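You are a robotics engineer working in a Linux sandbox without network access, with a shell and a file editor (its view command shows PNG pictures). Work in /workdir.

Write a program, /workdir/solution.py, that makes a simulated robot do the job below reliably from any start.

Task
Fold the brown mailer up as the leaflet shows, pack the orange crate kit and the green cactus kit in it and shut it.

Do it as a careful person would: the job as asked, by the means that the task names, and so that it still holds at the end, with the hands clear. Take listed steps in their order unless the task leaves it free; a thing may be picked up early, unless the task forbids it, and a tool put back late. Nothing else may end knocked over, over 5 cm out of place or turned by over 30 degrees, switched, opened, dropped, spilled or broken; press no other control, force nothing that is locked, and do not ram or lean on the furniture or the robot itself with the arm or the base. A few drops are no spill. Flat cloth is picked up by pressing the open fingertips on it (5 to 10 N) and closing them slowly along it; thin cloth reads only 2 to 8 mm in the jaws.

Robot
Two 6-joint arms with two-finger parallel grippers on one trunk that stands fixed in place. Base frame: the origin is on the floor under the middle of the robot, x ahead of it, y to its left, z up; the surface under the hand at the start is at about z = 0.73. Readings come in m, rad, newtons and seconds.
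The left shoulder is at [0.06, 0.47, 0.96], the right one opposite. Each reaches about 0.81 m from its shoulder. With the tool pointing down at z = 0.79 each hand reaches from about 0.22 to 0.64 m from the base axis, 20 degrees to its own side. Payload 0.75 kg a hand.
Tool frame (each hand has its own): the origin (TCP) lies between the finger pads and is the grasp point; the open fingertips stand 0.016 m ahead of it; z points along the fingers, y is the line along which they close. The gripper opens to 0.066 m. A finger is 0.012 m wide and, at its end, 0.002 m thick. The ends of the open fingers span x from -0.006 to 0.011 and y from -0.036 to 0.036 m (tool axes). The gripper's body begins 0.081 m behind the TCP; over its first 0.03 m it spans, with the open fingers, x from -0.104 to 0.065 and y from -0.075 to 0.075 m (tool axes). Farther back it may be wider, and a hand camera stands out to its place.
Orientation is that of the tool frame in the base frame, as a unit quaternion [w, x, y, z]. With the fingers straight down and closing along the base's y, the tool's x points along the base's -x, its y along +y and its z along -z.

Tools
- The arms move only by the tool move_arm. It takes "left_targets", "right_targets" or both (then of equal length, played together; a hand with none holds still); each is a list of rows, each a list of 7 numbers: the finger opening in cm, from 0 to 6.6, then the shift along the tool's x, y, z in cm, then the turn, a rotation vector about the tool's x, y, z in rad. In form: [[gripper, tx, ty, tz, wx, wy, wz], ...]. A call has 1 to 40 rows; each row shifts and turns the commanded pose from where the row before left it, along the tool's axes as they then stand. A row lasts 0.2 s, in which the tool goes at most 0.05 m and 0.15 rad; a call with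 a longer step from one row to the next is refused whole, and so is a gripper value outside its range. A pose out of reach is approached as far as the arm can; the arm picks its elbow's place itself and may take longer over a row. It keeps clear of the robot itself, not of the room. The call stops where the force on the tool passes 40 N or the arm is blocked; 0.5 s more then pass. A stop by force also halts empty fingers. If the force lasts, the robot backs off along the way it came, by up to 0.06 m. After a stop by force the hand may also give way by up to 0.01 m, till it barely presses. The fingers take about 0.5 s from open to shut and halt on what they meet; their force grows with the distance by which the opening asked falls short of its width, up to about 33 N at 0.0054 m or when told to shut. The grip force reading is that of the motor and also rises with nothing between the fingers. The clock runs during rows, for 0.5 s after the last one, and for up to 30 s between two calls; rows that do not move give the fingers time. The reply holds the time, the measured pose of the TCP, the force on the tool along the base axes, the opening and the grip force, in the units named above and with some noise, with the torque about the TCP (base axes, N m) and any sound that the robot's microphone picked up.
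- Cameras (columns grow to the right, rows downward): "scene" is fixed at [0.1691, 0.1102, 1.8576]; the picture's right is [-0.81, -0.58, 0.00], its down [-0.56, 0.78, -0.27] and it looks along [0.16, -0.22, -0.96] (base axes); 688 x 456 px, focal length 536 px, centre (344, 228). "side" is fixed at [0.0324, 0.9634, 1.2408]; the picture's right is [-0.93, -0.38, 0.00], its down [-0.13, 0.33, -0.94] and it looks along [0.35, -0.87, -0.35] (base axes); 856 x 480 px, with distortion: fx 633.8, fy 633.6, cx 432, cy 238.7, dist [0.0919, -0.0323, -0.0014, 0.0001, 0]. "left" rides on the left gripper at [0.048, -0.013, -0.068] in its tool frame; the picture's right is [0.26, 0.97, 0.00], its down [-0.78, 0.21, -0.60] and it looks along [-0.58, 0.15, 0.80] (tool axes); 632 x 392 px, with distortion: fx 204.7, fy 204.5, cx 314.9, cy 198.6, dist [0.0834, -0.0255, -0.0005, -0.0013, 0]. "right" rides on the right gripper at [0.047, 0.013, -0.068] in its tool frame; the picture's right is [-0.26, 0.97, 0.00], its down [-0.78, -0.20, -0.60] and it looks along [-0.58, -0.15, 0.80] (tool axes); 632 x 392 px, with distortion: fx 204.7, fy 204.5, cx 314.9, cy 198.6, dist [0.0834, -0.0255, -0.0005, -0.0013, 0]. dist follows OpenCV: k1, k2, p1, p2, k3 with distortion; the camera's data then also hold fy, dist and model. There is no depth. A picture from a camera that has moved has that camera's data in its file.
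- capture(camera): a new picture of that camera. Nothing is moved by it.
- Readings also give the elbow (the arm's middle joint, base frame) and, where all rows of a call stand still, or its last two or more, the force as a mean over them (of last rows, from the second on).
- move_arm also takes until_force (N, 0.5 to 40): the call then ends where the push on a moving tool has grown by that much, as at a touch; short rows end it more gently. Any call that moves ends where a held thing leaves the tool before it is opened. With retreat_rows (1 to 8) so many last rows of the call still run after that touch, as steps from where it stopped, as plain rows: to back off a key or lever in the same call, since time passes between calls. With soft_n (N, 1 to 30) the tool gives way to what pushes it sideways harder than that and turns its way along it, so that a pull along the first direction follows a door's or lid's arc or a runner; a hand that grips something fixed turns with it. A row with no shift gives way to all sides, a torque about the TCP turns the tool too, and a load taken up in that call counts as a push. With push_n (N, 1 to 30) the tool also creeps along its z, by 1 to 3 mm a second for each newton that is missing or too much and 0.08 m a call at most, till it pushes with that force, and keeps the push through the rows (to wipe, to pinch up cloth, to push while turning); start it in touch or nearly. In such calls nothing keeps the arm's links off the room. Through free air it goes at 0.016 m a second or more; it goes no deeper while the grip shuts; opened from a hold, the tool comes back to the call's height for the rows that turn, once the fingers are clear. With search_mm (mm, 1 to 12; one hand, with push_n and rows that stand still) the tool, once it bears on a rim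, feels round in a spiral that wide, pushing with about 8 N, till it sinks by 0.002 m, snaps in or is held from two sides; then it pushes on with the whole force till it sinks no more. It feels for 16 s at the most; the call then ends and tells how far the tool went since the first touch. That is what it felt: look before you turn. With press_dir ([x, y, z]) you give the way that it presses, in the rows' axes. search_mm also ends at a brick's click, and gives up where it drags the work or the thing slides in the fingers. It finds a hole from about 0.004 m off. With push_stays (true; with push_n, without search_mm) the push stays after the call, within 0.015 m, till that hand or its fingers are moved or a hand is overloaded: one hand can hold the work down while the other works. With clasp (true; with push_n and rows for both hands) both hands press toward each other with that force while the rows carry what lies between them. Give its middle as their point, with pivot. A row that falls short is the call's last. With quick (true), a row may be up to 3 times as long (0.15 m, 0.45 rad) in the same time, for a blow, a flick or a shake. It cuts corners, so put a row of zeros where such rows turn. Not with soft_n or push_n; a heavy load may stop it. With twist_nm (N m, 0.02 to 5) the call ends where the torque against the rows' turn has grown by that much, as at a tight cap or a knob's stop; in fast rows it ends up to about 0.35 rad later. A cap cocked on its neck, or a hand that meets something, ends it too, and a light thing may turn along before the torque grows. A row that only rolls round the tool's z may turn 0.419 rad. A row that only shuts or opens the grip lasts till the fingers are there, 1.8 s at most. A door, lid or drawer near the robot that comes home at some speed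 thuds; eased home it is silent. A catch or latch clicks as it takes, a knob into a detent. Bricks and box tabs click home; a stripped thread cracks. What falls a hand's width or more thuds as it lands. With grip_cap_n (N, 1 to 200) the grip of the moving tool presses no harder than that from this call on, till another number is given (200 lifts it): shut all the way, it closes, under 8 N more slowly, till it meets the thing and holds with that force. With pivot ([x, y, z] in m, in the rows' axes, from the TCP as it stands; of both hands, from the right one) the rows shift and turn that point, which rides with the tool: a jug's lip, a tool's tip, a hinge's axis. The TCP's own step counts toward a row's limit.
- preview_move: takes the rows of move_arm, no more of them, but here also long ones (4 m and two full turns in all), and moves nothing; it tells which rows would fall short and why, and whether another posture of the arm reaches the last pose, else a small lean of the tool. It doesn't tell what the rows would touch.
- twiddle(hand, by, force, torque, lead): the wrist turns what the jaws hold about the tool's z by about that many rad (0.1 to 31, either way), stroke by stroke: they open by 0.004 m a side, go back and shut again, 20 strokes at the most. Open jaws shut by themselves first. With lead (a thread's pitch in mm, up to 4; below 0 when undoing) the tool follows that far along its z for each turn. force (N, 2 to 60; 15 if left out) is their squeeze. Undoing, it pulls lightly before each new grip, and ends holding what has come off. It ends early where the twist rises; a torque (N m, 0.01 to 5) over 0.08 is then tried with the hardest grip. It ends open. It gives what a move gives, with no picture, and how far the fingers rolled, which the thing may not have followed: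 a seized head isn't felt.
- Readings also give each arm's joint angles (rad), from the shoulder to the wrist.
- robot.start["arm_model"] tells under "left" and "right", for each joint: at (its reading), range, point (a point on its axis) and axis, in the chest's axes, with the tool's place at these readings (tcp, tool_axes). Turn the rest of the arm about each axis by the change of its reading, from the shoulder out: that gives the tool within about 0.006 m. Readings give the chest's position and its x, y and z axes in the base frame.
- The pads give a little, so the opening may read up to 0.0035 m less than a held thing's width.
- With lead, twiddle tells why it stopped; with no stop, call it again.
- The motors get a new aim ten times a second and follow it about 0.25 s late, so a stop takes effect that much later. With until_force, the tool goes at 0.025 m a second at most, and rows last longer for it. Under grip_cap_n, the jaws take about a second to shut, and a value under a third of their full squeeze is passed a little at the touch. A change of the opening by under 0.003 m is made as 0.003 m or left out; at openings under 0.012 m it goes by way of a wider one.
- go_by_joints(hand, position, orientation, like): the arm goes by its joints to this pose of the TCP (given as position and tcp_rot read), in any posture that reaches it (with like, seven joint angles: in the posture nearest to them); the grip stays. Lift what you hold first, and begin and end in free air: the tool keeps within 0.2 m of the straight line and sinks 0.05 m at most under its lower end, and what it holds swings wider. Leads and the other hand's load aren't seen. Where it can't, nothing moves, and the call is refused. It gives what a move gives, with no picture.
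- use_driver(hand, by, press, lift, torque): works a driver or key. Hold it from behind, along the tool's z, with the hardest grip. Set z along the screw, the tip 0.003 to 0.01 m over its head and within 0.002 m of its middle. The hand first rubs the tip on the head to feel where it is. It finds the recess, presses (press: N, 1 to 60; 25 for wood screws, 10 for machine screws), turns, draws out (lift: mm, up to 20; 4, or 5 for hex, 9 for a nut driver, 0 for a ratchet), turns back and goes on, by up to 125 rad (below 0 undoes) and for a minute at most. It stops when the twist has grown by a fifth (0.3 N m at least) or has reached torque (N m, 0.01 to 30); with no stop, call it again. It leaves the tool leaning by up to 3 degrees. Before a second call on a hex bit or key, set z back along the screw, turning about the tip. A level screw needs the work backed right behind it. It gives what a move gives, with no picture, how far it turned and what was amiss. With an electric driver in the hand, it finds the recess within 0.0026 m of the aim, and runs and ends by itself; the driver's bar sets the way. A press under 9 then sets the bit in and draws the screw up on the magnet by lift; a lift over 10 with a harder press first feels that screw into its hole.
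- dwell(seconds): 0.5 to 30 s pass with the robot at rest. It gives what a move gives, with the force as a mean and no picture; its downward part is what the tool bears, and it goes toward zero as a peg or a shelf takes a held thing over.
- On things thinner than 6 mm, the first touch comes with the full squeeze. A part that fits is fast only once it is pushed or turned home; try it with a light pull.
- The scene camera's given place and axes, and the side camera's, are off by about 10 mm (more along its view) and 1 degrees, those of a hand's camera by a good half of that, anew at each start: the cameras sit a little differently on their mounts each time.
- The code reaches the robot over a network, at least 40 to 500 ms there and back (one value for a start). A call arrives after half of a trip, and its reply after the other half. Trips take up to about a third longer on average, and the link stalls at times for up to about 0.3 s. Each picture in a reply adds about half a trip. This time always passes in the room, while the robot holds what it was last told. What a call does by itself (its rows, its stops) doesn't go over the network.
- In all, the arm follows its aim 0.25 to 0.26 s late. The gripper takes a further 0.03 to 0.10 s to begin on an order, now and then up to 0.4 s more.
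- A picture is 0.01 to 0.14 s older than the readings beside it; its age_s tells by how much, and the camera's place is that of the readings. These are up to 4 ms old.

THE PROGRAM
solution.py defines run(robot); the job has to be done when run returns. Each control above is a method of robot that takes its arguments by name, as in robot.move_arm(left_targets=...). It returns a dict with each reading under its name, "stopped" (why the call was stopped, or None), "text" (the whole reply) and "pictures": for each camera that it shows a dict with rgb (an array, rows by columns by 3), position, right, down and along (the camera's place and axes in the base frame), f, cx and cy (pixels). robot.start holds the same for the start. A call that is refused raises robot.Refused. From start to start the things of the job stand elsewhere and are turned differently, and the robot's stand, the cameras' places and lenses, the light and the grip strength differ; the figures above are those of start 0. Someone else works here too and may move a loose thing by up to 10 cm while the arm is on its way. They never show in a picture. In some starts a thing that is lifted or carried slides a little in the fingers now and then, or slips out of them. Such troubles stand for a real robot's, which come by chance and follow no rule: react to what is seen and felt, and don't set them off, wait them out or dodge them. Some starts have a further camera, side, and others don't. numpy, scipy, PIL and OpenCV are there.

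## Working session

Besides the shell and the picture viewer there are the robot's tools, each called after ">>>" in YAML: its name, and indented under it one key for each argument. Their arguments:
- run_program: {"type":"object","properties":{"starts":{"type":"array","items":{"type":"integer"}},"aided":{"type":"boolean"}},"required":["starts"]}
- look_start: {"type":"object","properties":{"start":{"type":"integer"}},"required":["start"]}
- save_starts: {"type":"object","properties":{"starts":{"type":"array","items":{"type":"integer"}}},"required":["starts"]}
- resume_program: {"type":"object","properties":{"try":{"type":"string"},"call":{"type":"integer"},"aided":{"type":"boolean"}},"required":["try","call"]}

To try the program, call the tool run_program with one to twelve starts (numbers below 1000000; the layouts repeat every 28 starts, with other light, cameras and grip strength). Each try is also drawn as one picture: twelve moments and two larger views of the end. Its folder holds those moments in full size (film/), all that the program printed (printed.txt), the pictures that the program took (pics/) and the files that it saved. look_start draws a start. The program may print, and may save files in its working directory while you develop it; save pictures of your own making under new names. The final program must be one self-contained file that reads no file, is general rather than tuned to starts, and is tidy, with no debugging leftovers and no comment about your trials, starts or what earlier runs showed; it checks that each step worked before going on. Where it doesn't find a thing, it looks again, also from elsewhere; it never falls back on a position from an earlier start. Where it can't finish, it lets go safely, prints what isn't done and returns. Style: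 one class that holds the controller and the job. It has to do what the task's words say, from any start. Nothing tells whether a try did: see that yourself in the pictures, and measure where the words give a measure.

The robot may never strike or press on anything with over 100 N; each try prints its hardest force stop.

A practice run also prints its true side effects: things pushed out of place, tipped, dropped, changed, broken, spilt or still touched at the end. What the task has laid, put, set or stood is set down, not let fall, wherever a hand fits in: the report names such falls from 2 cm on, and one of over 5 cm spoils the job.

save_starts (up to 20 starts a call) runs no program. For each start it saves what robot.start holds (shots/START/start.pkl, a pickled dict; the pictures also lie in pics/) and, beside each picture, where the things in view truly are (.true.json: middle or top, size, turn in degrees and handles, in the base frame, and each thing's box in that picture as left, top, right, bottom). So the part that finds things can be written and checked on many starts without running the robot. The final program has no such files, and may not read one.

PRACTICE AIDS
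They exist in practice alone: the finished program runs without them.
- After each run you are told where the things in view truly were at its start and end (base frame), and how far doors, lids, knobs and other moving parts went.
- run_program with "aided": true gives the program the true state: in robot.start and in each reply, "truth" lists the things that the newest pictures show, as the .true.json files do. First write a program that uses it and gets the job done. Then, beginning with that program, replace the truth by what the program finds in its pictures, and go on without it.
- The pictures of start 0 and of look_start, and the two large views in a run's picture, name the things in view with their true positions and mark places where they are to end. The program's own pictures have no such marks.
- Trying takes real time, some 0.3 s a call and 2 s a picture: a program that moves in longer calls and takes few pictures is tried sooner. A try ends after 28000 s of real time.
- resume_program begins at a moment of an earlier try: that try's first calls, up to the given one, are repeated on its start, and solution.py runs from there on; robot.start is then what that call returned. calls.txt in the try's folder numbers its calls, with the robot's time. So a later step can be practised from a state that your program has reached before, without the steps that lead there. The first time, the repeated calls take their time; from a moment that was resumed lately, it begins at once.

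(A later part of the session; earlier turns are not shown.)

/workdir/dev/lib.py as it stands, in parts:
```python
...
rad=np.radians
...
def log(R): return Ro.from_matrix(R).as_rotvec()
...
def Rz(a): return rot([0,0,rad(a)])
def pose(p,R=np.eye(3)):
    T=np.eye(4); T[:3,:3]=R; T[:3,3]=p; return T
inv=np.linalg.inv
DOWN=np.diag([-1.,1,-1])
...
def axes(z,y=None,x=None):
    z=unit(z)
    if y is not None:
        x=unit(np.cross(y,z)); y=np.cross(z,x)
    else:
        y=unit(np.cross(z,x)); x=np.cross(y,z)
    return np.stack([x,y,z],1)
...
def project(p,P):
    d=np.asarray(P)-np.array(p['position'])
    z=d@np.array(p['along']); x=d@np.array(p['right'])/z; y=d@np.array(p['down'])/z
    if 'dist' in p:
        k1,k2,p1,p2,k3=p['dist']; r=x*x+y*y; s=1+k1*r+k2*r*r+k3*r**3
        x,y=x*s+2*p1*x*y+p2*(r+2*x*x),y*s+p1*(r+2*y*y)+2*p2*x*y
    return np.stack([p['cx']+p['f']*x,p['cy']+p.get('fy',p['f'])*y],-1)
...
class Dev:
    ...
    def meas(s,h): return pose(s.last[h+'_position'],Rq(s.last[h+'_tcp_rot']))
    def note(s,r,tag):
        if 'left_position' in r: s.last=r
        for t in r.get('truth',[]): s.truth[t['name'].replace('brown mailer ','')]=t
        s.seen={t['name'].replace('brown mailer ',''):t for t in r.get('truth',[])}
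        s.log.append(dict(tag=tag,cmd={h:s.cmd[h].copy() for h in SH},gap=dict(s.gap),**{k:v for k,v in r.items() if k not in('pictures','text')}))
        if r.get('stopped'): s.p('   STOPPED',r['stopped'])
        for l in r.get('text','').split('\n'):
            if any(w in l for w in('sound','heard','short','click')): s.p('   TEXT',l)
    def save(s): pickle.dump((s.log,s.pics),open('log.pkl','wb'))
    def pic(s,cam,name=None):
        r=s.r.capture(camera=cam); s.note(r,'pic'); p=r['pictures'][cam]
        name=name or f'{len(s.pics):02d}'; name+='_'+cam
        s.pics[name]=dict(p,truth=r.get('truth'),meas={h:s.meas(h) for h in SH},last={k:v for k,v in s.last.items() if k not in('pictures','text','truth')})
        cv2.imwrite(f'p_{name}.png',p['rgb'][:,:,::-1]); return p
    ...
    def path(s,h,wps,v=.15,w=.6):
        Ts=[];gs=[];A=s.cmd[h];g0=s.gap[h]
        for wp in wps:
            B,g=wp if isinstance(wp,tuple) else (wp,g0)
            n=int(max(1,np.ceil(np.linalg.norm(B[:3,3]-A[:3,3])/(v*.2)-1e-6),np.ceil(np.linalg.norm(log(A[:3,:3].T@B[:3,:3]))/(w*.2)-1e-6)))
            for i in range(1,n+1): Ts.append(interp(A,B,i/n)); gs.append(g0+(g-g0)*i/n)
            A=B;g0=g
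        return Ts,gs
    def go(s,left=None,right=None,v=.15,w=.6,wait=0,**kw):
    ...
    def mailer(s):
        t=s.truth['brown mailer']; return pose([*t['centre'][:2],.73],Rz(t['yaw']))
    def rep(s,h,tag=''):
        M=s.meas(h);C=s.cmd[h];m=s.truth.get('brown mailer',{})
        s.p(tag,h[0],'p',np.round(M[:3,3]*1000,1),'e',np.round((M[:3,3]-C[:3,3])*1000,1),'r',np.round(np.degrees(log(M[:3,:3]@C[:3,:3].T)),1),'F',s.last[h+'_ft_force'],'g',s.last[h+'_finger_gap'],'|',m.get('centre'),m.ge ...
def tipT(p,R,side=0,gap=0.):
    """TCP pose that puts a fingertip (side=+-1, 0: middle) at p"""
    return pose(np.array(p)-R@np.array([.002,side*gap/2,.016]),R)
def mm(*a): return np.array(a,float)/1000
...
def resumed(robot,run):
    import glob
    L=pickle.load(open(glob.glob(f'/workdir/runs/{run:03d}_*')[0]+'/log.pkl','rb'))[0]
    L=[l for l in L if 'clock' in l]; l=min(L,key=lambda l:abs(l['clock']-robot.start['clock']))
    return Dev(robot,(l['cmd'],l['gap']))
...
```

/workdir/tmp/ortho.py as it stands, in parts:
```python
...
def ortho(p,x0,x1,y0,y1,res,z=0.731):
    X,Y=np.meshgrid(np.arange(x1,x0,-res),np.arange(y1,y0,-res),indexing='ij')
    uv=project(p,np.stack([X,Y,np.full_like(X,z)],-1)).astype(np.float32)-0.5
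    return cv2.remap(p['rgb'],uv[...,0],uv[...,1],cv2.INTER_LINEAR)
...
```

View /workdir/tmp/a.png

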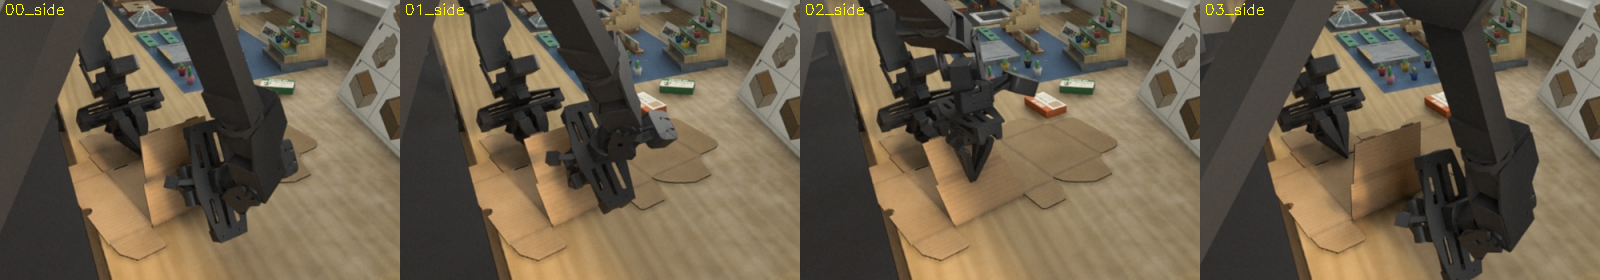

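```bash
cd /workdir; stat -c '%y %n' runs/00[567]*/solution.py runs/00[567]*/log.pkl runs/00[567]*/film.png | sort
cat > solution.py <<'E'
import sys; sys.path.insert(0,'/workdir/dev')
from lib import *
def run(robot):
    d=resumed(robot,7)
    M=pose([.310,.010,.73],Rz(-79))
    def t(x,z,el=35,g=.066):
        el=rad(el); RR=axes([-np.cos(el),0,-np.sin(el)],x=[0,-1,0])
        return (M@tipT(mm(x,0,z),RR,-1,g),g)
    a=140
    for hold in (1,30,30,1):
        d.go(right=[t(88+45*np.cos(rad(b)),45*np.sin(rad(b)),max(30,b-70),0) for b in range(50,a+1,10)],v=.1,wait=1);d.q(f'push {a}')
        d.note(robot.dwell(seconds=hold),'dwell');d.q(f' held {hold}')
        d.go(right=[t(88+45*np.cos(rad(b)),45*np.sin(rad(b)),max(30,b-70),0) for b in range(a,49,-10)]+[t(170,45,30,0)],v=.1,wait=2);d.q('   rel')
    # no hold-down: does the blank slide?
    d.go(left=pose([0,0,.06])@d.cmd['left']);d.q('left up')
    for b in range(70,135,10):
        d.go(right=t(88+45*np.cos(rad(b)),45*np.sin(rad(b)),max(30,b-70),0),v=.05,wait=1);d.q(f'free push {b}')
    d.save()
E
```

```text
1970-01-01 00:00:00.000000000 +0000 runs/005_start6/film.png
1970-01-01 00:00:00.000000000 +0000 runs/006_start6/film.png
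1970-01-01 00:00:00.000000000 +0000 runs/007_start6/film.png
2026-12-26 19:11:27.816470743 +0000 runs/005_start6/solution.py
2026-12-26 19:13:41.224832164 +0000 runs/005_start6/log.pkl
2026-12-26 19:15:52.038919730 +0000 runs/006_start6/solution.py
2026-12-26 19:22:17.560682496 +0000 runs/006_start6/log.pkl
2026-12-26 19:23:45.871926401 +0000 runs/007_start6/solution.py
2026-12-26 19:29:49.922154190 +0000 runs/007_start6/log.pkl
```

>>> resume_program:
  try: "007_start6"
  call: 98
  aided: true

```text
start 6: the program ran to its end; ended at 325 s after 20 calls; force stops 1, the hardest at 40 N; side effects: mailer right inner is still touched; picture: runs/008_start6/film.png
truly, at the start (base frame, m): brown mailer middle [0.299, 0.006, 0.731], turned -82.0 degrees; orange crate kit middle [0.54, 0.188, 0.738], turned 99.0 degrees; brown mailer inside top [0.303, 0.007, 0.733], turned -82.0 degrees; green cactus kit middle [0.645, 0.242, 0.739], turned -36.0 degrees; pink-potted cactus middle [0.48, 0.365, 0.753], turned -81.0 degrees; brown mailer right outer wall middle [0.317, -0.112, 0.731], turned to -0.0 degrees (shut 90.0, open 0.0); brown mailer right back ear middle [0.401, -0.089, 0.731], turned to 0.0 degrees (shut 90.0, open 0.0); brown mailer right wall top middle [0.322, -0.147, 0.731], turned to 0.0 degrees (shut 90.0, open 0.0); red-potted cactus middle [0.48, 0.425, 0.745], turned -90.0 degrees; brown mailer back wall middle [0.386, 0.02, 0.731], turned to -0.0 degrees (shut 90.0, open 0.0); brown mailer right inner wall middle [0.327, -0.181, 0.731], turned to 0.0 degrees (shut 90.0, open 0.0); blue-potted cactus middle [0.54, 0.365, 0.745], turned -63.0 degrees; brown mailer right front ear middle [0.23, -0.115, 0.731], turned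 to -0.0 degrees (shut 90.0, open 0.0); brown mailer right lid wing middle [0.487, -0.067, 0.731], turned to 0.0 degrees (shut 90.0, open 0.0); yellow-potted cactus middle [0.54, 0.425, 0.747], turned -72.0 degrees; brown mailer front wall middle [0.212, -0.006, 0.731], turned to 0.0 degrees (shut 90.0, open 0.0)
truly, at the end (base frame, m): brown mailer middle [0.305, 0.046, 0.731], turned -83.0 degrees; orange crate kit middle [0.542, 0.191, 0.738], turned 100.0 degrees; brown mailer inside top [0.309, 0.046, 0.733], turned -83.0 degrees; green cactus kit middle [0.645, 0.242, 0.739], turned -36.0 degrees; brown mailer right outer wall middle [0.316, -0.041, 0.763], turned to 90.6 degrees (shut 90.0, open 0.0); brown mailer right wall top middle [0.316, -0.041, 0.798], turned to 0.9 degrees (shut 90.0, open 0.0); brown mailer right inner wall middle [0.316, -0.039, 0.832], turned to 1.3 degrees (shut 90.0, open 0.0); brown mailer right front ear middle [0.232, -0.074, 0.732], turned to 0.3 degrees (shut 90.0, open 0.0); brown mailer right back ear middle [0.405, -0.053, 0.732], turned to 0.4 degrees (shut 90.0, open 0.0); brown mailer left outer wall middle [0.291, 0.165, 0.732], turned to 0.0 degrees (shut 90.0, open 0.0); brown mailer front wall middle [0.218, 0.036, 0.732], turned to 0.0 degrees (shut 90.0, open 0.0); brown mailer back wall middle [0.393, 0.056, 0.731], turned to 0.0 degrees (shut 90.0, open 0.0); brown mailer left front ear middle [0.206, 0.145, 0.732], turned to 0.6 degrees (shut 90.0, open 0.0); brown mailer left back ear middle [0.378, 0.165, 0.732], turned to 0.0 degrees (shut 90.0, open 0.0); brown mailer left wall top middle [0.287, 0.2, 0.732], turned to -0.0 degrees (shut 90.0, open 0.0); brown mailer left inner wall middle [0.283, 0.234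, 0.732], turned to -0.0 degrees (shut 90.0, open 0.0)
truly, parts that move: brown mailer right outer wall turns from 90 (shut) to 0 (open) degrees: -0 at the start, -0 to 142 on the way, 90.6 at the end; brown mailer right back ear turns from 90 (shut) to 0 (open) degrees: 0 at the start, 0 to 0.4 on the way, 0.4 at the end; brown mailer right wall top turns from 90 (shut) to 0 (open) degrees: 0 at the start, -0.8 to 1 on the way, 0.9 at the end; brown mailer back wall turns from 90 (shut) to 0 (open) degrees: -0 at the start, -0 to -0 on the way, 0 at the end; brown mailer right inner wall turns from 90 (shut) to 0 (open) degrees: 0 at the start, -3.5 to 1.3 on the way, 1.3 at the end; brown mailer right front ear turns from 90 (shut) to 0 (open) degrees: -0 at the start, -0 to 0.3 on the way, 0.3 at the end; brown mailer right lid wing turns from 90 (shut) to 0 (open) degrees: 0 at the start, 0 to 0 on the way, 0 at the end; brown mailer front wall turns from 90 (shut) to 0 (open) degrees: 0 at the start, 0 to 0.2 on the way, 0 at the end
```

```bash
cd /workdir; cut -c1-190 $(ls -d runs/* | tail -1)/log.txt; stat -c '%y %n' runs/008*/solution.py runs/008*/log.pkl solution.py
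```

```text
push 140 | [0.31, 0.023, 0.731] -80.0 0 lfe=1 riw=-2 row=131
 held 1 | [0.31, 0.023, 0.731] -80.0 0 lfe=1 riw=-2 row=131
   rel | [0.308, 0.028, 0.731] -81.0 0 lfe=1 riw=-2 row=83
push 140 | [0.307, 0.042, 0.731] -82.0 0 lfe=1 riw=-1 row=102
 held 30 | [0.307, 0.043, 0.731] -82.0 0 lfe=1 row=103
   rel | [0.306, 0.044, 0.731] -83.0 0 lfe=1 row=83
push 140 | [0.306, 0.044, 0.731] -83.0 0 lfe=1 riw=1 row=99 rwt=1
 held 30 | [0.306, 0.044, 0.731] -83.0 0 lfe=1 riw=1 row=100 rwt=1
   rel | [0.306, 0.045, 0.731] -83.0 0 lfe=1 riw=1 row=83 rwt=1
push 140 | [0.306, 0.045, 0.731] -83.0 0 lfe=1 riw=1 row=100 rwt=1
 held 1 | [0.306, 0.045, 0.731] -83.0 0 lfe=1 riw=1 row=100 rwt=1
   rel | [0.305, 0.046, 0.731] -83.0 0 lfe=1 riw=1 row=83 rwt=1
left up | [0.305, 0.046, 0.731] -83.0 0 lfe=1 riw=1 row=83 rwt=1
free push 70 | [0.305, 0.046, 0.731] -83.0 0 lfe=1 riw=1 row=83 rwt=1
free push 80 | [0.305, 0.046, 0.731] -83.0 0 lfe=1 riw=1 row=83 rwt=1
free push 90 | [0.305, 0.046, 0.731] -83.0 0 lfe=1 riw=1 row=83 rwt=1
free push 100 | [0.305, 0.046, 0.731] -83.0 0 lfe=1 riw=1 row=83 rwt=1
free push 110 | [0.305, 0.046, 0.731] -83.0 0 lfe=1 riw=1 row=83 rwt=1
free push 120 | [0.305, 0.046, 0.731] -83.0 0 lfe=1 riw=1 row=83 rwt=1
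free push 130 | [0.305, 0.046, 0.731] -83.0 0 lfe=1 riw=1 row=91 rwt=1
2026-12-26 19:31:39.825187429 +0000 runs/008_start6/solution.py
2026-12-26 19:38:22.806042483 +0000 runs/008_start6/log.pkl
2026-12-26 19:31:22.216414094 +0000 solution.py
```

```bash
cd /workdir
cat > tmp/pl.py <<'E'
import sys; sys.path.insert(0,'/workdir/tmp')
from ortho import *
A=[];B=[]
for s in range(28):
    d=pickle.load(open(f'shots/{s}/start.pkl','rb'))
    for c in ('scene','side'):
        p=d['pictures'][c]
        im=ortho(p,0.05,0.3,-0.2,0.2,0.001).astype(float)
        w=np.median((im[...,0]-im[...,2])/(im.sum(2)+20),1)
        i=np.where(w>0.03)[0]
        if not len(i) or c=='side': continue
        xa=0.3-i.max()*.001
        cx,cy,cz=p['position']; A.append((s,cx,cz,xa))
A=np.array(A); print(np.round(A,3))
from scipy.optimize import least_squares
f=lambda v:A[:,1]+(v[0]-A[:,1])*(A[:,2]-.731)/(A[:,2]-v[1])-A[:,3]
r=least_squares(f,[.16,.83],loss='soft_l1',f_scale=.01);print(r.x,np.round(r.fun,3))
E
python3 tmp/pl.py | tr '\n' ' '
```

```text
[[ 0.000e+00  1.690e-01  1.858e+00  1.580e-01]  [ 1.000e+00  7.100e-02  1.670e+00  1.830e-01]  [ 2.000e+00  1.940e-01  1.695e+00  1.870e-01]  [ 3.000e+00  1.390e-01  1.719e+00  1.940e-01]  [ 4.000e+00  1.090e-01  1.713e+00  1.940e-01]  [ 5.000e+00  1.300e-01  2.089e+00  1.760e-01]  [ 6.000e+00  3.360e-01  1.688e+00  1.640e-01]  [ 7.000e+00  2.070e-01  1.894e+00  1.900e-01]  [ 8.000e+00  8.000e-02  1.723e+00  1.980e-01]  [ 9.000e+00 -5.200e-02  2.204e+00  1.960e-01]  [ 1.000e+01  1.520e-01  1.708e+00  1.680e-01]  [ 1.100e+01  2.320e-01  1.714e+00  1.850e-01]  [ 1.200e+01  2.350e-01  1.893e+00  1.780e-01]  [ 1.300e+01  2.430e-01  1.656e+00  1.920e-01]  [ 1.400e+01  1.500e-02  1.879e+00  1.920e-01]  [ 1.500e+01  5.290e-01  1.962e+00  2.010e-01]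  [ 1.600e+01  6.090e-01  1.889e+00  1.790e-01]  [ 1.700e+01  1.450e-01  1.688e+00  1.820e-01]  [ 1.800e+01  2.230e-01  1.749e+00  1.670e-01]  [ 1.900e+01  3.000e-02  2.043e+00  1.880e-01]  [ 2.000e+01  2.690e-01  1.767e+00  1.890e-01]  [ 2.100e+01  1.630e-01  1.708e+00  2.000e-01]  [ 2.200e+01  1.920e-01  1.692e+00  1.450e-01]  [ 2.300e+01  2.040e-01  1.806e+00  1.760e-01]  [ 2.400e+01  8.900e-02  2.240e+00  1.860e-01]  [ 2.500e+01  2.920e-01  1.753e+00  7.100e-02]  [ 2.600e+01  1.460e-01  1.678e+00  1.680e-01]  [ 2.700e+01  1.810e-01  1.749e+00  1.700e-01]] [0.18259089 0.75556793] [ 0.025  0.003 -0.005 -0.01  -0.01   0.008  0.015 -0.008 -0.013 -0.009   0.015 -0.004  0.003 -0.011 -0.006 -0.025 -0.006  0.002  0.015 -0.002  -0.009 -0.017  0.037  0.006 -0.002  0.109  0.016  0.013] 
```

```bash
cd /workdir; cat > tmp/avg.py <<'E'
import sys; sys.path.insert(0,'/workdir/dev')
from lib import *
import json
res=.001
X,Y=np.meshgrid(np.arange(-.26,.26,res)+res/2,np.arange(.32,-.16,-res)-res/2)
def feat(im):
    g=np.log(im.astype(np.float32).sum(2)+10); f=cv2.GaussianBlur(g,(0,0),1.5)-cv2.GaussianBlur(g,(0,0),6)
    c=np.log(im[...,1]+5.)-np.log(im[...,0]+5.); c=(cv2.GaussianBlur(c,(0,0),1.5)-cv2.GaussianBlur(c,(0,0),12)).astype(np.float32)
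    m=cv2.erode(((im[...,0].astype(int)-im[...,2])>.15*im[...,0]+6).astype(np.uint8),np.ones((15,15)))
    return np.clip(f+1.5*c,-.08,.08)*m,m
S=[]
for s in range(28):
    d=pickle.load(open(f'shots/{s}/start.pkl','rb')); p=d['pictures']['scene']
    T=json.load(open(f'shots/{s}/pics/000_scene.true.json'))['things']
    t=[t for t in T if t['name']=='brown mailer']
    if not t or 'box' not in t[0]: continue
    t=t[0]; M=pose(t['centre'],Rz(t['yaw']))
    c=project(p,(M@np.array([[a*.088,b*.0565,0,1] for a in(-1,1) for b in(-1,1)]).T).T[:,:3])
    off=np.array(t['box']).reshape(2,2).mean(0)-(c.min(0)+c.max(0))/2
    uv=(project(p,np.stack([X,Y,X*0],-1)@M[:3,:3].T+M[:3,3])+off).astype(np.float32)-.5
    im=cv2.remap(p['rgb'],uv[...,0],uv[...,1],cv2.INTER_CUBIC); S.append((s,im,uv,p))
print(len(S))
Ws=[np.eye(3,dtype=np.float32) for _ in S]
for it in range(4):
    F=[feat(cv2.warpPerspective(im,W,im.shape[1::-1],flags=cv2.WARP_INVERSE_MAP|cv2.INTER_CUBIC)) for (_,im,_,_),W in zip(S,Ws)]
    ref=(sum(f for f,m in F)/(sum(m.astype(float) for f,m in F)+1)).astype(np.float32)
    for i,(s,im,_,_) in enumerate(S):
        f,m=feat(im)
        try:
            cc,W=cv2.findTransformECC(ref,f.astype(np.float32),Ws[i][:2].copy(),cv2.MOTION_AFFINE,(3,60,1e-5),m,5 if it<2 else 1); Ws[i][:2]=W
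        except Exception as e: print(s,'fail')
    Wm=np.linalg.inv(np.median(Ws,0)); Ws=[(W@Wm).astype(np.float32) for W in Ws]
ims=np.array([cv2.warpPerspective(im,W,im.shape[1::-1],flags=cv2.WARP_INVERSE_MAP|cv2.INTER_CUBIC) for (_,im,_,_),W in zip(S,Ws)]).astype(float)
ms=np.array([m for f,m in F])[...,None]
ims/=np.array([np.median(im[200:330,200:320].reshape(-1,3),0) for im in ims])[:,None,None]
A=(ims*ms).sum(0)/(ms.sum(0)+1e-6); np.save('tmp/avg.npy',A)
o=np.clip((A-1)*350+140,0,255).astype(np.uint8)[:,:,::-1]
o=cv2.resize(o,None,fx=2.5,fy=2.5,interpolation=cv2.INTER_CUBIC)
for v in range(-240,260,20):
    c=int((v+260)*2.5); o[::10,c]=(0,0,255); cv2.putText(o,str(v),(c-10,12),0,.35,(0,0,255))
for v in range(-140,320,20):
    c=int((320-v)*2.5); o[c,::10]=(0,0,255); cv2.putText(o,str(v),(0,c),0,.35,(0,0,255))
cv2.imwrite('tmp/a.png',o)
E
python3 tmp/avg.py
```

```text
28
```

View /workdir/tmp/a.png

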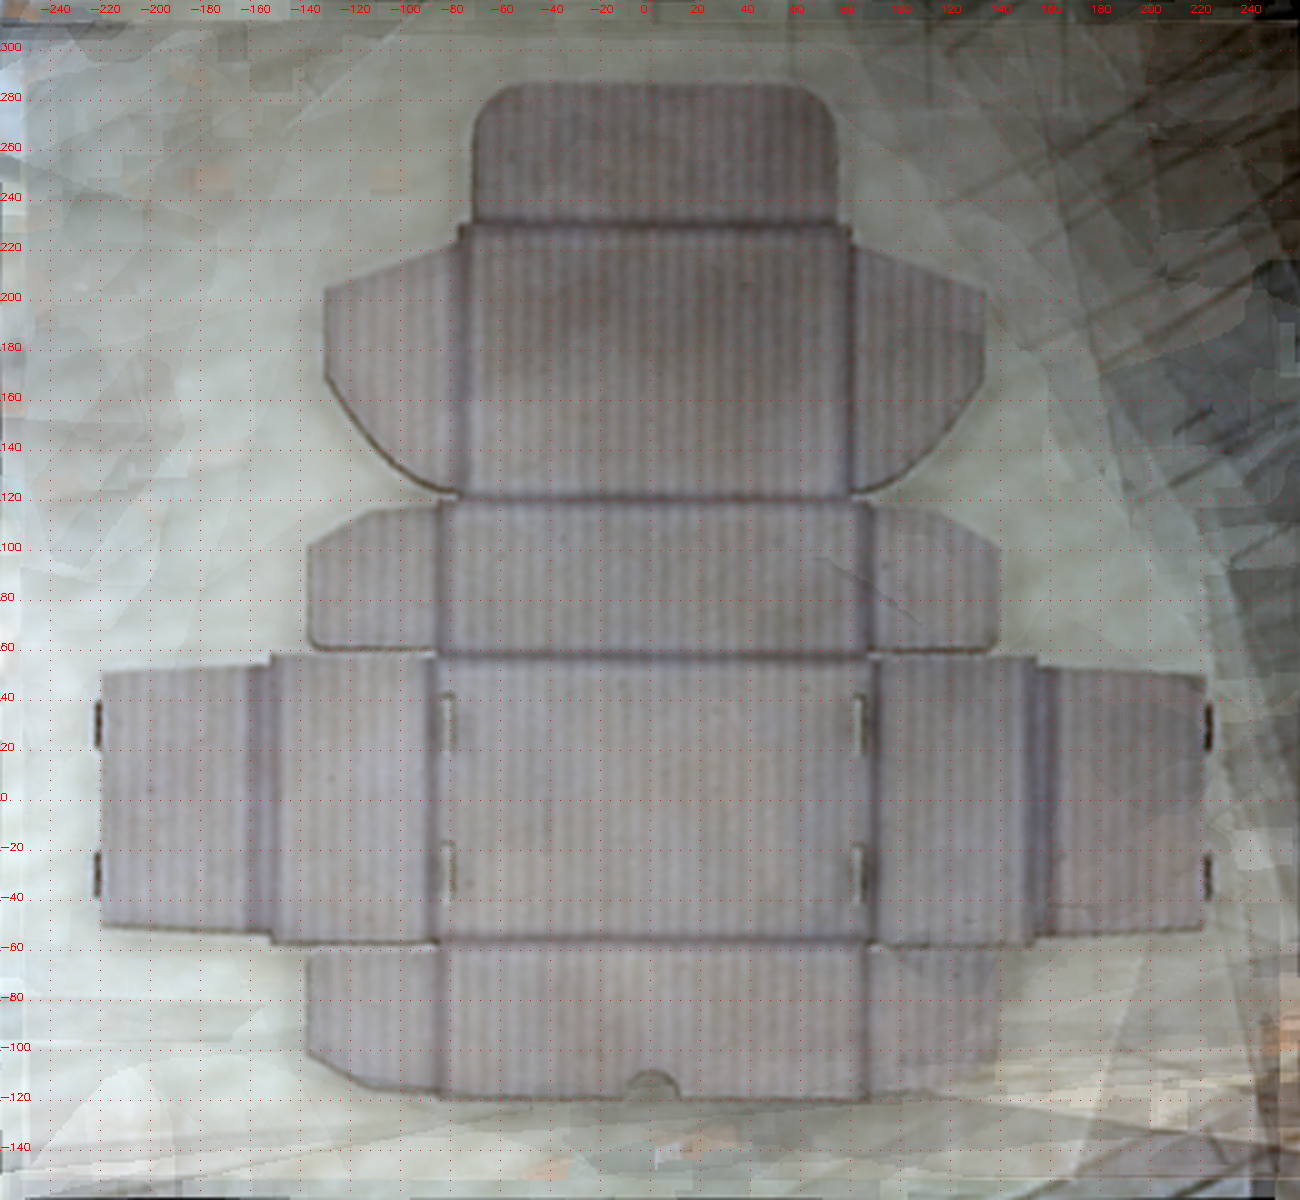

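```bash
cd /workdir
cat >> dev/lib.py <<'E'
def shift(T,v): T=T.copy(); T[:3,3]+=v; return T
def lean(az,el,rail='v',flip=1):
    """tool pointing toward azimuth az (deg), el below level; rail 'v': closing line in the vertical plane, 'h': level"""
    z=np.array([np.cos(rad(az))*np.cos(rad(el)),np.sin(rad(az))*np.cos(rad(el)),-np.sin(rad(el))]); s=flip*np.array([-np.sin(rad(az)),np.cos(rad(az)),0])
    return axes(z,x=s) if rail=='v' else axes(z,y=s)
def _press(s,N=8,**G):
    """G: hand=(pose touching the surface,gap)"""
    s.reach(**{h:(shift(T,[0,0,.008]),g) for h,(T,g) in G.items()},n=1)
    s.go(**{h:shift(s.cmd[h],[0,0,-.016]) for h in G},v=.04,wait=1)
    U={}
    for h in G:
        n=N[h] if isinstance(N,dict) else N
        C=s.cmd[h].copy(); C[2,3]=s.meas(h)[2,3]-.005-n*.001; U[h]=C
        s.p('  touch',h,np.round((s.meas(h)[:3,3]-G[h][0][:3,3])*1000,1),'depth',round((s.meas(h)[2,3]-s.cmd[h][2,3])*1000,1))
    s.go(**U,v=.04)
Dev.press=_press
def _drag(s,h,M0,M1):
    R=M0[:3,:3]@DOWN if h=='right' and 0 else Rz(np.degrees(np.arctan2(M0[1,0],M0[0,0]))+90)@DOWN
    T=tipT((M0@[0,0,.003,1])[:3],R)
    s.go(**{h:(shift(T,[0,0,.06]),.066)},v=.25); s.press(6,**{h:(T,.066)})
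    D=M1@inv(M0); goal=D@s.meas(h); s.go(**{h:D@s.cmd[h]},v=.1,wait=1)
    e=goal[:3,3]-s.meas(h)[:3,3]; e[2]=0; s.go(**{h:shift(s.cmd[h],e)},v=.1,wait=1); s.rep(h,'dragged')
    C=s.cmd[h].copy(); C[:2,3]=s.meas(h)[:2,3]; s.go(**{h:[C,shift(C,[0,0,.03]),shift(C,[0,0,.1])]},v=.1); s.rep(h,'lifted')
Dev.drag=_drag
E
cat > solution.py <<'E'
import sys,os; sys.path.insert(0,'/workdir/dev')
from lib import *
def run(robot):
    d=Dev(robot); n=int(os.getcwd().split('start')[-1])
    try: {6:A,34:B,62:C}[n](d,robot)
    finally: d.save()
def A(d,robot):
    d.drag('right',d.mailer(),pose([.375,0,.73],Rz(-90))); M=d.mailer()
    H=M@tipT(mm(-50,30,3),lean(-20,58,'h'))
    R=lean(90,65,'v',-1); sd=1 if R[2,1]<0 else -1
    t=lambda r,a,R=R,g=.066,x=-25:(M@tipT(mm(x,-56.5-r*np.cos(rad(a)),r*np.sin(rad(a))),R,sd,g),g)
    d.go(left=(shift(H,[0,0,.05]),.03),right=(shift(t(78,0)[0],[0,0,.05]),.066),v=.25)
    d.press(dict(left=12,right=2),left=(H,.03),right=t(78,0)); d.rep('right')
    d.go(right=shift(d.cmd['right'],M[:3,1]*.032),v=.04,wait=1); d.rep('right')
    for a in (10,25,40,55):
        d.go(right=t(48,a),v=.04); d.rep('right',a)
    d.go(right=[t(85,55),t(95,30)],v=.1,wait=1); d.q('rel'); d.pic('side')
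    R2=lean(90,55,'v',-1); t2=lambda r,a:t(r,a,R2,0,30)
    d.go(right=[t2(90,20),t2(80,3)],v=.1); d.rep('right')
    d.go(right=t2(45,5),v=.1); d.rep('right')
    for a in (30,60,90,115,150):
        d.go(right=[t2(45,b) for b in np.linspace(a-30,a,3)],v=.1,wait=1); d.q(f'push {a}')
        d.go(right=[t2(45,a-25),t2(50,max(a-60,5)),t2(70,max(a-90,5))],v=.15,wait=1); d.q('   rel')
    d.pic('side')
    for hold in (0.5,10):
        d.go(right=[t2(45,b) for b in (70,100,125,150)],v=.1); d.note(robot.dwell(seconds=hold),'d'); d.q(f'held {hold}')
        d.go(right=[t2(45,125),t2(50,90),t2(70,60)],v=.15,wait=1); d.q('   rel')
def B(d,robot):
    d.drag('right',d.mailer(),pose([.33,0,.73],Rz(-90))); M=d.mailer()
    H=M@tipT(mm(0,187,3),lean(0,50,'h'))
    R=lean(180,72,'v',1)
    t=lambda r,a,R=R,g=0:(M@tipT(mm(77+r*np.cos(rad(a)),187,r*np.sin(rad(a))),R,0,g),g)
    d.go(left=(shift(H,[0,0,.05]),.03),right=(shift(t(70,0)[0],[0,0,.05]),0),v=.25)
    d.press(dict(left=12,right=2),left=(H,.03),right=t(70,0)); d.rep('right')
    d.go(right=shift(d.cmd['right'],-M[:3,0]*.032),v=.04,wait=1); d.rep('right')
    for a in (10,25,40,55):
        d.go(right=t(40,a),v=.04); d.rep('right',a)
    d.go(right=[t(80,55),t(95,30)],v=.1,wait=1); d.q('rel'); d.pic('side')
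    R2=lean(180,45,'v',1); t2=lambda r,a:t(r,a,R2,0)
    d.go(right=[t2(80,20),t2(70,3)],v=.1); d.rep('right')
    d.go(right=t2(40,5),v=.1); d.rep('right')
    for a in (60,90,120,150,170):
        d.go(right=[t2(40,b) for b in np.linspace(a-50,a,4)],v=.1,wait=1); d.q(f'push {a}')
        d.go(right=[t2(40,a-25),t2(45,max(a-60,5)),t2(60,max(a-100,5))],v=.15,wait=1); d.q('   rel')
    d.pic('side')
def C(d,robot):
    rs=np.random.RandomState(0); M=d.mailer()
    for el in (60,50,45,40):
        T=tipT([.24,0,.735],lean(0,el,'v',-1)); D=inv(d.cmd['right'])@T
        d.p(el,robot.preview_move(right_targets=[[0,*(D[:3,3]*100),*log(D[:3,:3])]])['text'])
    for i,(az,el,rail,fl,z) in enumerate([(0,90,'h',1,.12),(0,90,'h',1,.04),(70,60,'h',1,.06),(90,45,'v',1,.05),(90,45,'v',-1,.05),(30,70,'v',1,.1),(90,55,'h',-1,.1),(60,90,'h',-1,.1)]):
        G={'right':tipT([.36,-.11,.73+z],lean(az,el,rail,fl)),'left':tipT([.36,.13,.73+z],lean(-az,el,rail,fl if rail=='h' else -fl))}
        if i==7: G['right'][1,3]-=.04; G['left'][1,3]+=.04
        d.go(**G,v=.25,w=.74); d.note(robot.dwell(seconds=.6),'d')
        d.pic('left'); d.pic('right')
        for k in range(3):
            v=rs.randn(3); v*=rs.choice([.008,.025])/np.linalg.norm(v); v[2]=abs(v[2])*(1 if k==0 else -.5)
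            d.go(**{h:shift(d.cmd[h],v) for h in G},v=.06,wait=1)
    d.pic('scene');d.pic('side')
    for k in range(4): d.note(robot.dwell(seconds=1.5),'d')
E
```

```text
(no output)
```

>>> run_program:
  starts: [6,34,62]
  aided: true

```text
start 6: the program ran to its end; ended at 65 s after 39 calls; force stops 0; side effects: none; picture: runs/009_start6/film.png
truly, at the start (base frame, m): brown mailer middle [0.299, 0.006, 0.731], turned -82.0 degrees; orange crate kit middle [0.54, 0.188, 0.738], turned 99.0 degrees; brown mailer inside top [0.303, 0.007, 0.733], turned -82.0 degrees; green cactus kit middle [0.645, 0.242, 0.739], turned -36.0 degrees; pink-potted cactus middle [0.48, 0.365, 0.753], turned -81.0 degrees; brown mailer right outer wall middle [0.317, -0.112, 0.731], turned to -0.0 degrees (shut 90.0, open 0.0); brown mailer right back ear middle [0.401, -0.089, 0.731], turned to 0.0 degrees (shut 90.0, open 0.0); brown mailer right wall top middle [0.322, -0.147, 0.731], turned to 0.0 degrees (shut 90.0, open 0.0); red-potted cactus middle [0.48, 0.425, 0.745], turned -90.0 degrees; brown mailer back wall middle [0.386, 0.02, 0.731], turned to -0.0 degrees (shut 90.0, open 0.0); brown mailer right inner wall middle [0.327, -0.181, 0.731], turned to 0.0 degrees (shut 90.0, open 0.0); blue-potted cactus middle [0.54, 0.365, 0.745], turned -63.0 degrees; brown mailer right front ear middle [0.23, -0.115, 0.731], turned to -0.0 degrees (shut 90.0, open 0.0); brown mailer right lid wing middle [0.487, -0.067, 0.731], turned to 0.0 degrees (shut 90.0, open 0.0); yellow-potted cactus middle [0.54, 0.425, 0.747], turned -72.0 degrees; brown mailer front wall middle [0.212, -0.006, 0.731], turned to 0.0 degrees (shut 90.0, open 0.0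)
truly, at the end (base frame, m): brown mailer middle [0.356, 0.008, 0.731], turned -84.0 degrees; orange crate kit middle [0.556, 0.193, 0.738], turned 119.0 degrees; brown mailer inside top [0.36, 0.009, 0.733], turned -84.0 degrees; green cactus kit middle [0.645, 0.242, 0.739], turned -36.0 degrees; brown mailer left outer wall middle [0.344, 0.128, 0.732], turned to 0.0 degrees (shut 90.0, open 0.0); brown mailer left back ear middle [0.431, 0.126, 0.732], turned to 0.0 degrees (shut 90.0, open 0.0); brown mailer back wall middle [0.443, 0.017, 0.731], turned to -0.0 degrees (shut 90.0, open 0.0); brown mailer left wall top middle [0.34, 0.162, 0.732], turned to 0.0 degrees (shut 90.0, open 0.0); brown mailer left front ear middle [0.258, 0.109, 0.732], turned to 0.0 degrees (shut 90.0, open 0.0); brown mailer left inner wall middle [0.337, 0.196, 0.732], turned to 0.0 degrees (shut 90.0, open 0.0); brown mailer front wall middle [0.268, -0.001, 0.732], turned to 0.1 degrees (shut 90.0, open 0.0); brown mailer left lid wing middle [0.52, 0.125, 0.732], turned to 0.1 degrees (shut 90.0, open 0.0); brown mailer lid middle [0.529, 0.026, 0.732], turned to 0.0 degrees (shut 90.0, open 0.0); brown mailer right front ear middle [0.28, -0.11, 0.732], turned to -0.0 degrees (shut 90.0, open 0.0); brown mailer right back ear middle [0.453, -0.092, 0.732], turned to 0.0 degrees (shut 90.0, open 0.0); brown mailer right outer wall middle [0.368, -0.111, 0.732], turned to 0.0 degrees (shut 90.0, open 0.0)
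truly, parts that move: brown mailer right outer wall turns from 90 (shut) to 0 (open) degrees: -0 at the start, -0 to 0.1 on the way, 0 at the end; brown mailer right back ear turns from 90 (shut) to 0 (open) degrees: 0 at the start, 0 to 0 on the way, 0 at the end; brown mailer right wall top turns from 90 (shut) to 0 (open) degrees: 0 at the start, 0 to 0 on the way, 0 at the end; brown mailer back wall turns from 90 (shut) to 0 (open) degrees: -0 at the start, -0 to -0 on the way, -0 at the end; brown mailer right inner wall turns from 90 (shut) to 0 (open) degrees: 0 at the start, 0 to 0 on the way, -0 at the end; brown mailer right front ear turns from 90 (shut) to 0 (open) degrees: -0 at the start, -0 to -0 on the way, -0 at the end; brown mailer right lid wing turns from 90 (shut) to 0 (open) degrees: 0 at the start, 0 to 0.1 on the way, 0.1 at the end; brown mailer front wall turns from 90 (shut) to 0 (open) degrees: 0 at the start, 0 to 0.2 on the way, 0.1 at the end

start 34: the program ran to its end; ended at 45 s after 33 calls; force stops 0; side effects: mailer lid is still touched; picture: runs/009_start34/film.png
truly, at the start (base frame, m): brown mailer middle [0.299, 0.006, 0.731], turned -82.0 degrees; orange crate kit middle [0.54, 0.188, 0.738], turned 99.0 degrees; brown mailer inside top [0.303, 0.007, 0.733], turned -82.0 degrees; green cactus kit middle [0.645, 0.242, 0.739], turned -36.0 degrees; brown mailer right outer wall middle [0.317, -0.112, 0.731], turned to -0.0 degrees (shut 90.0, open 0.0); brown mailer right back ear middle [0.401, -0.089, 0.731], turned to 0.0 degrees (shut 90.0, open 0.0); brown mailer right wall top middle [0.322, -0.147, 0.731], turned to 0.0 degrees (shut 90.0, open 0.0); brown mailer back wall middle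 [0.386, 0.02, 0.731], turned to -0.0 degrees (shut 90.0, open 0.0); brown mailer right inner wall middle [0.327, -0.181, 0.731], turned to 0.0 degrees (shut 90.0, open 0.0); brown mailer right front ear middle [0.23, -0.115, 0.731], turned to -0.0 degrees (shut 90.0, open 0.0); brown mailer right lid wing middle [0.487, -0.067, 0.731], turned to 0.0 degrees (shut 90.0, open 0.0); brown mailer front wall middle [0.212, -0.006, 0.731], turned to 0.0 degrees (shut 90.0, open 0.0); brown mailer lid middle [0.472, 0.032, 0.731], turned to -0.0 degrees (shut 90.0, open 0.0); pink-potted cactus middle [0.48, 0.365, 0.753], turned -81.0 degrees; brown mailer left back ear middle [0.369, 0.128, 0.731], turned to 0.0 degrees (shut 90.0, open 0.0); red-potted cactus middle [0.48, 0.425, 0.745], turned -90.0 degrees
truly, at the end (base frame, m): brown mailer middle [0.337, -0.004, 0.732], turned -82.0 degrees; orange crate kit middle [0.542, 0.189, 0.738], turned 102.0 degrees; brown mailer inside top [0.341, -0.003, 0.733], turned -82.0 degrees; green cactus kit middle [0.645, 0.242, 0.739], turned -36.0 degrees; brown mailer lid middle [0.51, 0.022, 0.731], turned to 0.0 degrees (shut 90.0, open 0.0); brown mailer right lid wing middle [0.525, -0.078, 0.731], turned to 0.1 degrees (shut 90.0, open 0.0); brown mailer tuck flap middle [0.591, 0.034, 0.732], turned to 0.1 degrees (shut 90.0, open 0.0); brown mailer left lid wing middle [0.495, 0.121, 0.732], turned to 0.2 degrees (shut 90.0, open 0.0); brown mailer right back ear middle [0.439, -0.1, 0.732], turned to 0.0 degrees (shut 90.0, open 0.0); brown mailer back wall middle [0.424, 0.009, 0.731], turned to -0.0 degrees (shut 90.0, open 0.0); brown mailer left back ear middle [0.407, 0.117, 0.732], turned to 0.1 degrees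 (shut 90.0, open 0.0); brown mailer right outer wall middle [0.355, -0.123, 0.732], turned to -0.0 degrees (shut 90.0, open 0.0); brown mailer right wall top middle [0.36, -0.157, 0.732], turned to 0.0 degrees (shut 90.0, open 0.0); brown mailer right inner wall middle [0.365, -0.191, 0.732], turned to 0.0 degrees (shut 90.0, open 0.0); brown mailer left outer wall middle [0.319, 0.115, 0.732], turned to 0.0 degrees (shut 90.0, open 0.0); brown mailer left wall top middle [0.314, 0.149, 0.732], turned to -0.0 degrees (shut 90.0, open 0.0)
truly, parts that move: brown mailer right outer wall turns from 90 (shut) to 0 (open) degrees: -0 at the start, -0 to -0 on the way, -0 at the end; brown mailer right back ear turns from 90 (shut) to 0 (open) degrees: 0 at the start, 0 to 0 on the way, 0 at the end; brown mailer right wall top turns from 90 (shut) to 0 (open) degrees: 0 at the start, 0 to 0 on the way, 0 at the end; brown mailer back wall turns from 90 (shut) to 0 (open) degrees: -0 at the start, -0 to -0 on the way, -0 at the end; brown mailer right inner wall turns from 90 (shut) to 0 (open) degrees: 0 at the start, 0 to 0 on the way, 0 at the end; brown mailer right front ear turns from 90 (shut) to 0 (open) degrees: -0 at the start, -0 to -0 on the way, -0 at the end; brown mailer right lid wing turns from 90 (shut) to 0 (open) degrees: 0 at the start, 0 to 2.3 on the way, 0.1 at the end; brown mailer front wall turns from 90 (shut) to 0 (open) degrees: 0 at the start, 0 to 0.1 on the way, 0.1 at the end

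start 62: the program ran to its end; ended at 68 s after 66 calls; force stops 0; side effects: none; picture: runs/009_start62/film.png
truly, at the start (base frame, m): brown mailer middle [0.299, 0.006, 0.731], turned -82.0 degrees; orange crate kit middle [0.54, 0.188, 0.738], turned 99.0 degrees; brown mailer inside top [0.303, 0.007, 0.733], turned -82.0 degrees; green cactus kit middle [0.645, 0.242, 0.739], turned -36.0 degrees; brown mailer right outer wall middle [0.317, -0.112, 0.731], turned to -0.0 degrees (shut 90.0, open 0.0); brown mailer front wall middle [0.212, -0.006, 0.731], turned to 0.0 degrees (shut 90.0, open 0.0); brown mailer right front ear middle [0.23, -0.115, 0.731], turned to -0.0 degrees (shut 90.0, open 0.0); brown mailer right wall top middle [0.322, -0.147, 0.731], turned to 0.0 degrees (shut 90.0, open 0.0); brown mailer back wall middle [0.386, 0.02, 0.731], turned to -0.0 degrees (shut 90.0, open 0.0); brown mailer right back ear middle [0.401, -0.089, 0.731], turned to 0.0 degrees (shut 90.0, open 0.0); brown mailer right inner wall middle [0.327, -0.181, 0.731], turned to 0.0 degrees (shut 90.0, open 0.0); brown mailer left outer wall middle [0.281, 0.125, 0.731], turned to -0.0 degrees (shut 90.0, open 0.0); brown mailer left front ear middle [0.197, 0.102, 0.731], turned to -0.0 degrees (shut 90.0, open 0.0); brown mailer left back ear middle [0.369, 0.128, 0.731], turned to 0.0 degrees (shut 90.0, open 0.0); brown mailer lid middle [0.472, 0.032, 0.731], turned to -0.0 degrees (shut 90.0, open 0.0); brown mailer left wall top middle [0.276, 0.16, 0.731], turned to 0.0 degrees (shut 90.0, open 0.0)
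truly, at the end (base frame, m): brown mailer middle [0.299, 0.006, 0.731], turned -82.0 degrees; orange crate kit middle [0.54, 0.188, 0.738], turned 99.0 degrees; brown mailer inside top [0.303, 0.007, 0.733], turned -82.0 degrees; green cactus kit middle [0.645, 0.242, 0.739], turned -36.0 degrees; brown mailer right wall top middle [0.322, -0.147, 0.731], turned to 0.0 degrees (shut 90.0, open 0.0); brown mailer right inner wall middle [0.327, -0.181, 0.731], turned to 0.0 degrees (shut 90.0, open 0.0); brown mailer left back ear middle [0.369, 0.128, 0.731], turned to 0.0 degrees (shut 90.0, open 0.0); brown mailer right outer wall middle [0.317, -0.112, 0.731], turned to -0.0 degrees (shut 90.0, open 0.0); brown mailer left wall top middle [0.276, 0.16, 0.731], turned to 0.0 degrees (shut 90.0, open 0.0); brown mailer right back ear middle [0.401, -0.089, 0.731], turned to 0.0 degrees (shut 90.0, open 0.0); brown mailer left inner wall middle [0.271, 0.194, 0.731], turned to 0.0 degrees (shut 90.0, open 0.0); brown mailer left outer wall middle [0.281, 0.125, 0.731], turned to -0.0 degrees (shut 90.0, open 0.0); brown mailer left lid wing middle [0.457, 0.131, 0.731], turned to 0.0 degrees (shut 90.0, open 0.0); brown mailer right front ear middle [0.23, -0.115, 0.731], turned to -0.0 degrees (shut 90.0, open 0.0); brown mailer right lid wing middle [0.487, -0.067, 0.731], turned to 0.0 degrees (shut 90.0, open 0.0); brown mailer back wall middle [0.386, 0.02, 0.731], turned to -0.0 degrees (shut 90.0, open 0.0)
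truly, parts that move: brown mailer right outer wall turns from 90 (shut) to 0 (open) degrees: -0 at the start, -0 to -0 on the way, -0 at the end; brown mailer front wall turns from 90 (shut) to 0 (open) degrees: 0 at the start, 0 to 0 on the way, 0 at the end; brown mailer right front ear turns from 90 (shut) to 0 (open) degrees: -0 at the start, -0 to -0 on the way, -0 at the end; brown mailer right wall top turns from 90 (shut) to 0 (open) degrees: 0 at the start, 0 to 0 on the way, 0 at the end; brown mailer back wall turns from 90 (shut) to 0 (open) degrees: -0 at the start, -0 to -0 on the way, -0 at the end; brown mailer right back ear turns from 90 (shut) to 0 (open) degrees: 0 at the start, 0 to 0 on the way, 0 at the end; brown mailer right inner wall turns from 90 (shut) to 0 (open) degrees: 0 at the start, 0 to 0 on the way, 0 at the end; brown mailer left outer wall turns from 90 (shut) to 0 (open) degrees: -0 at the start, -0 to -0 on the way, -0 at the end
```

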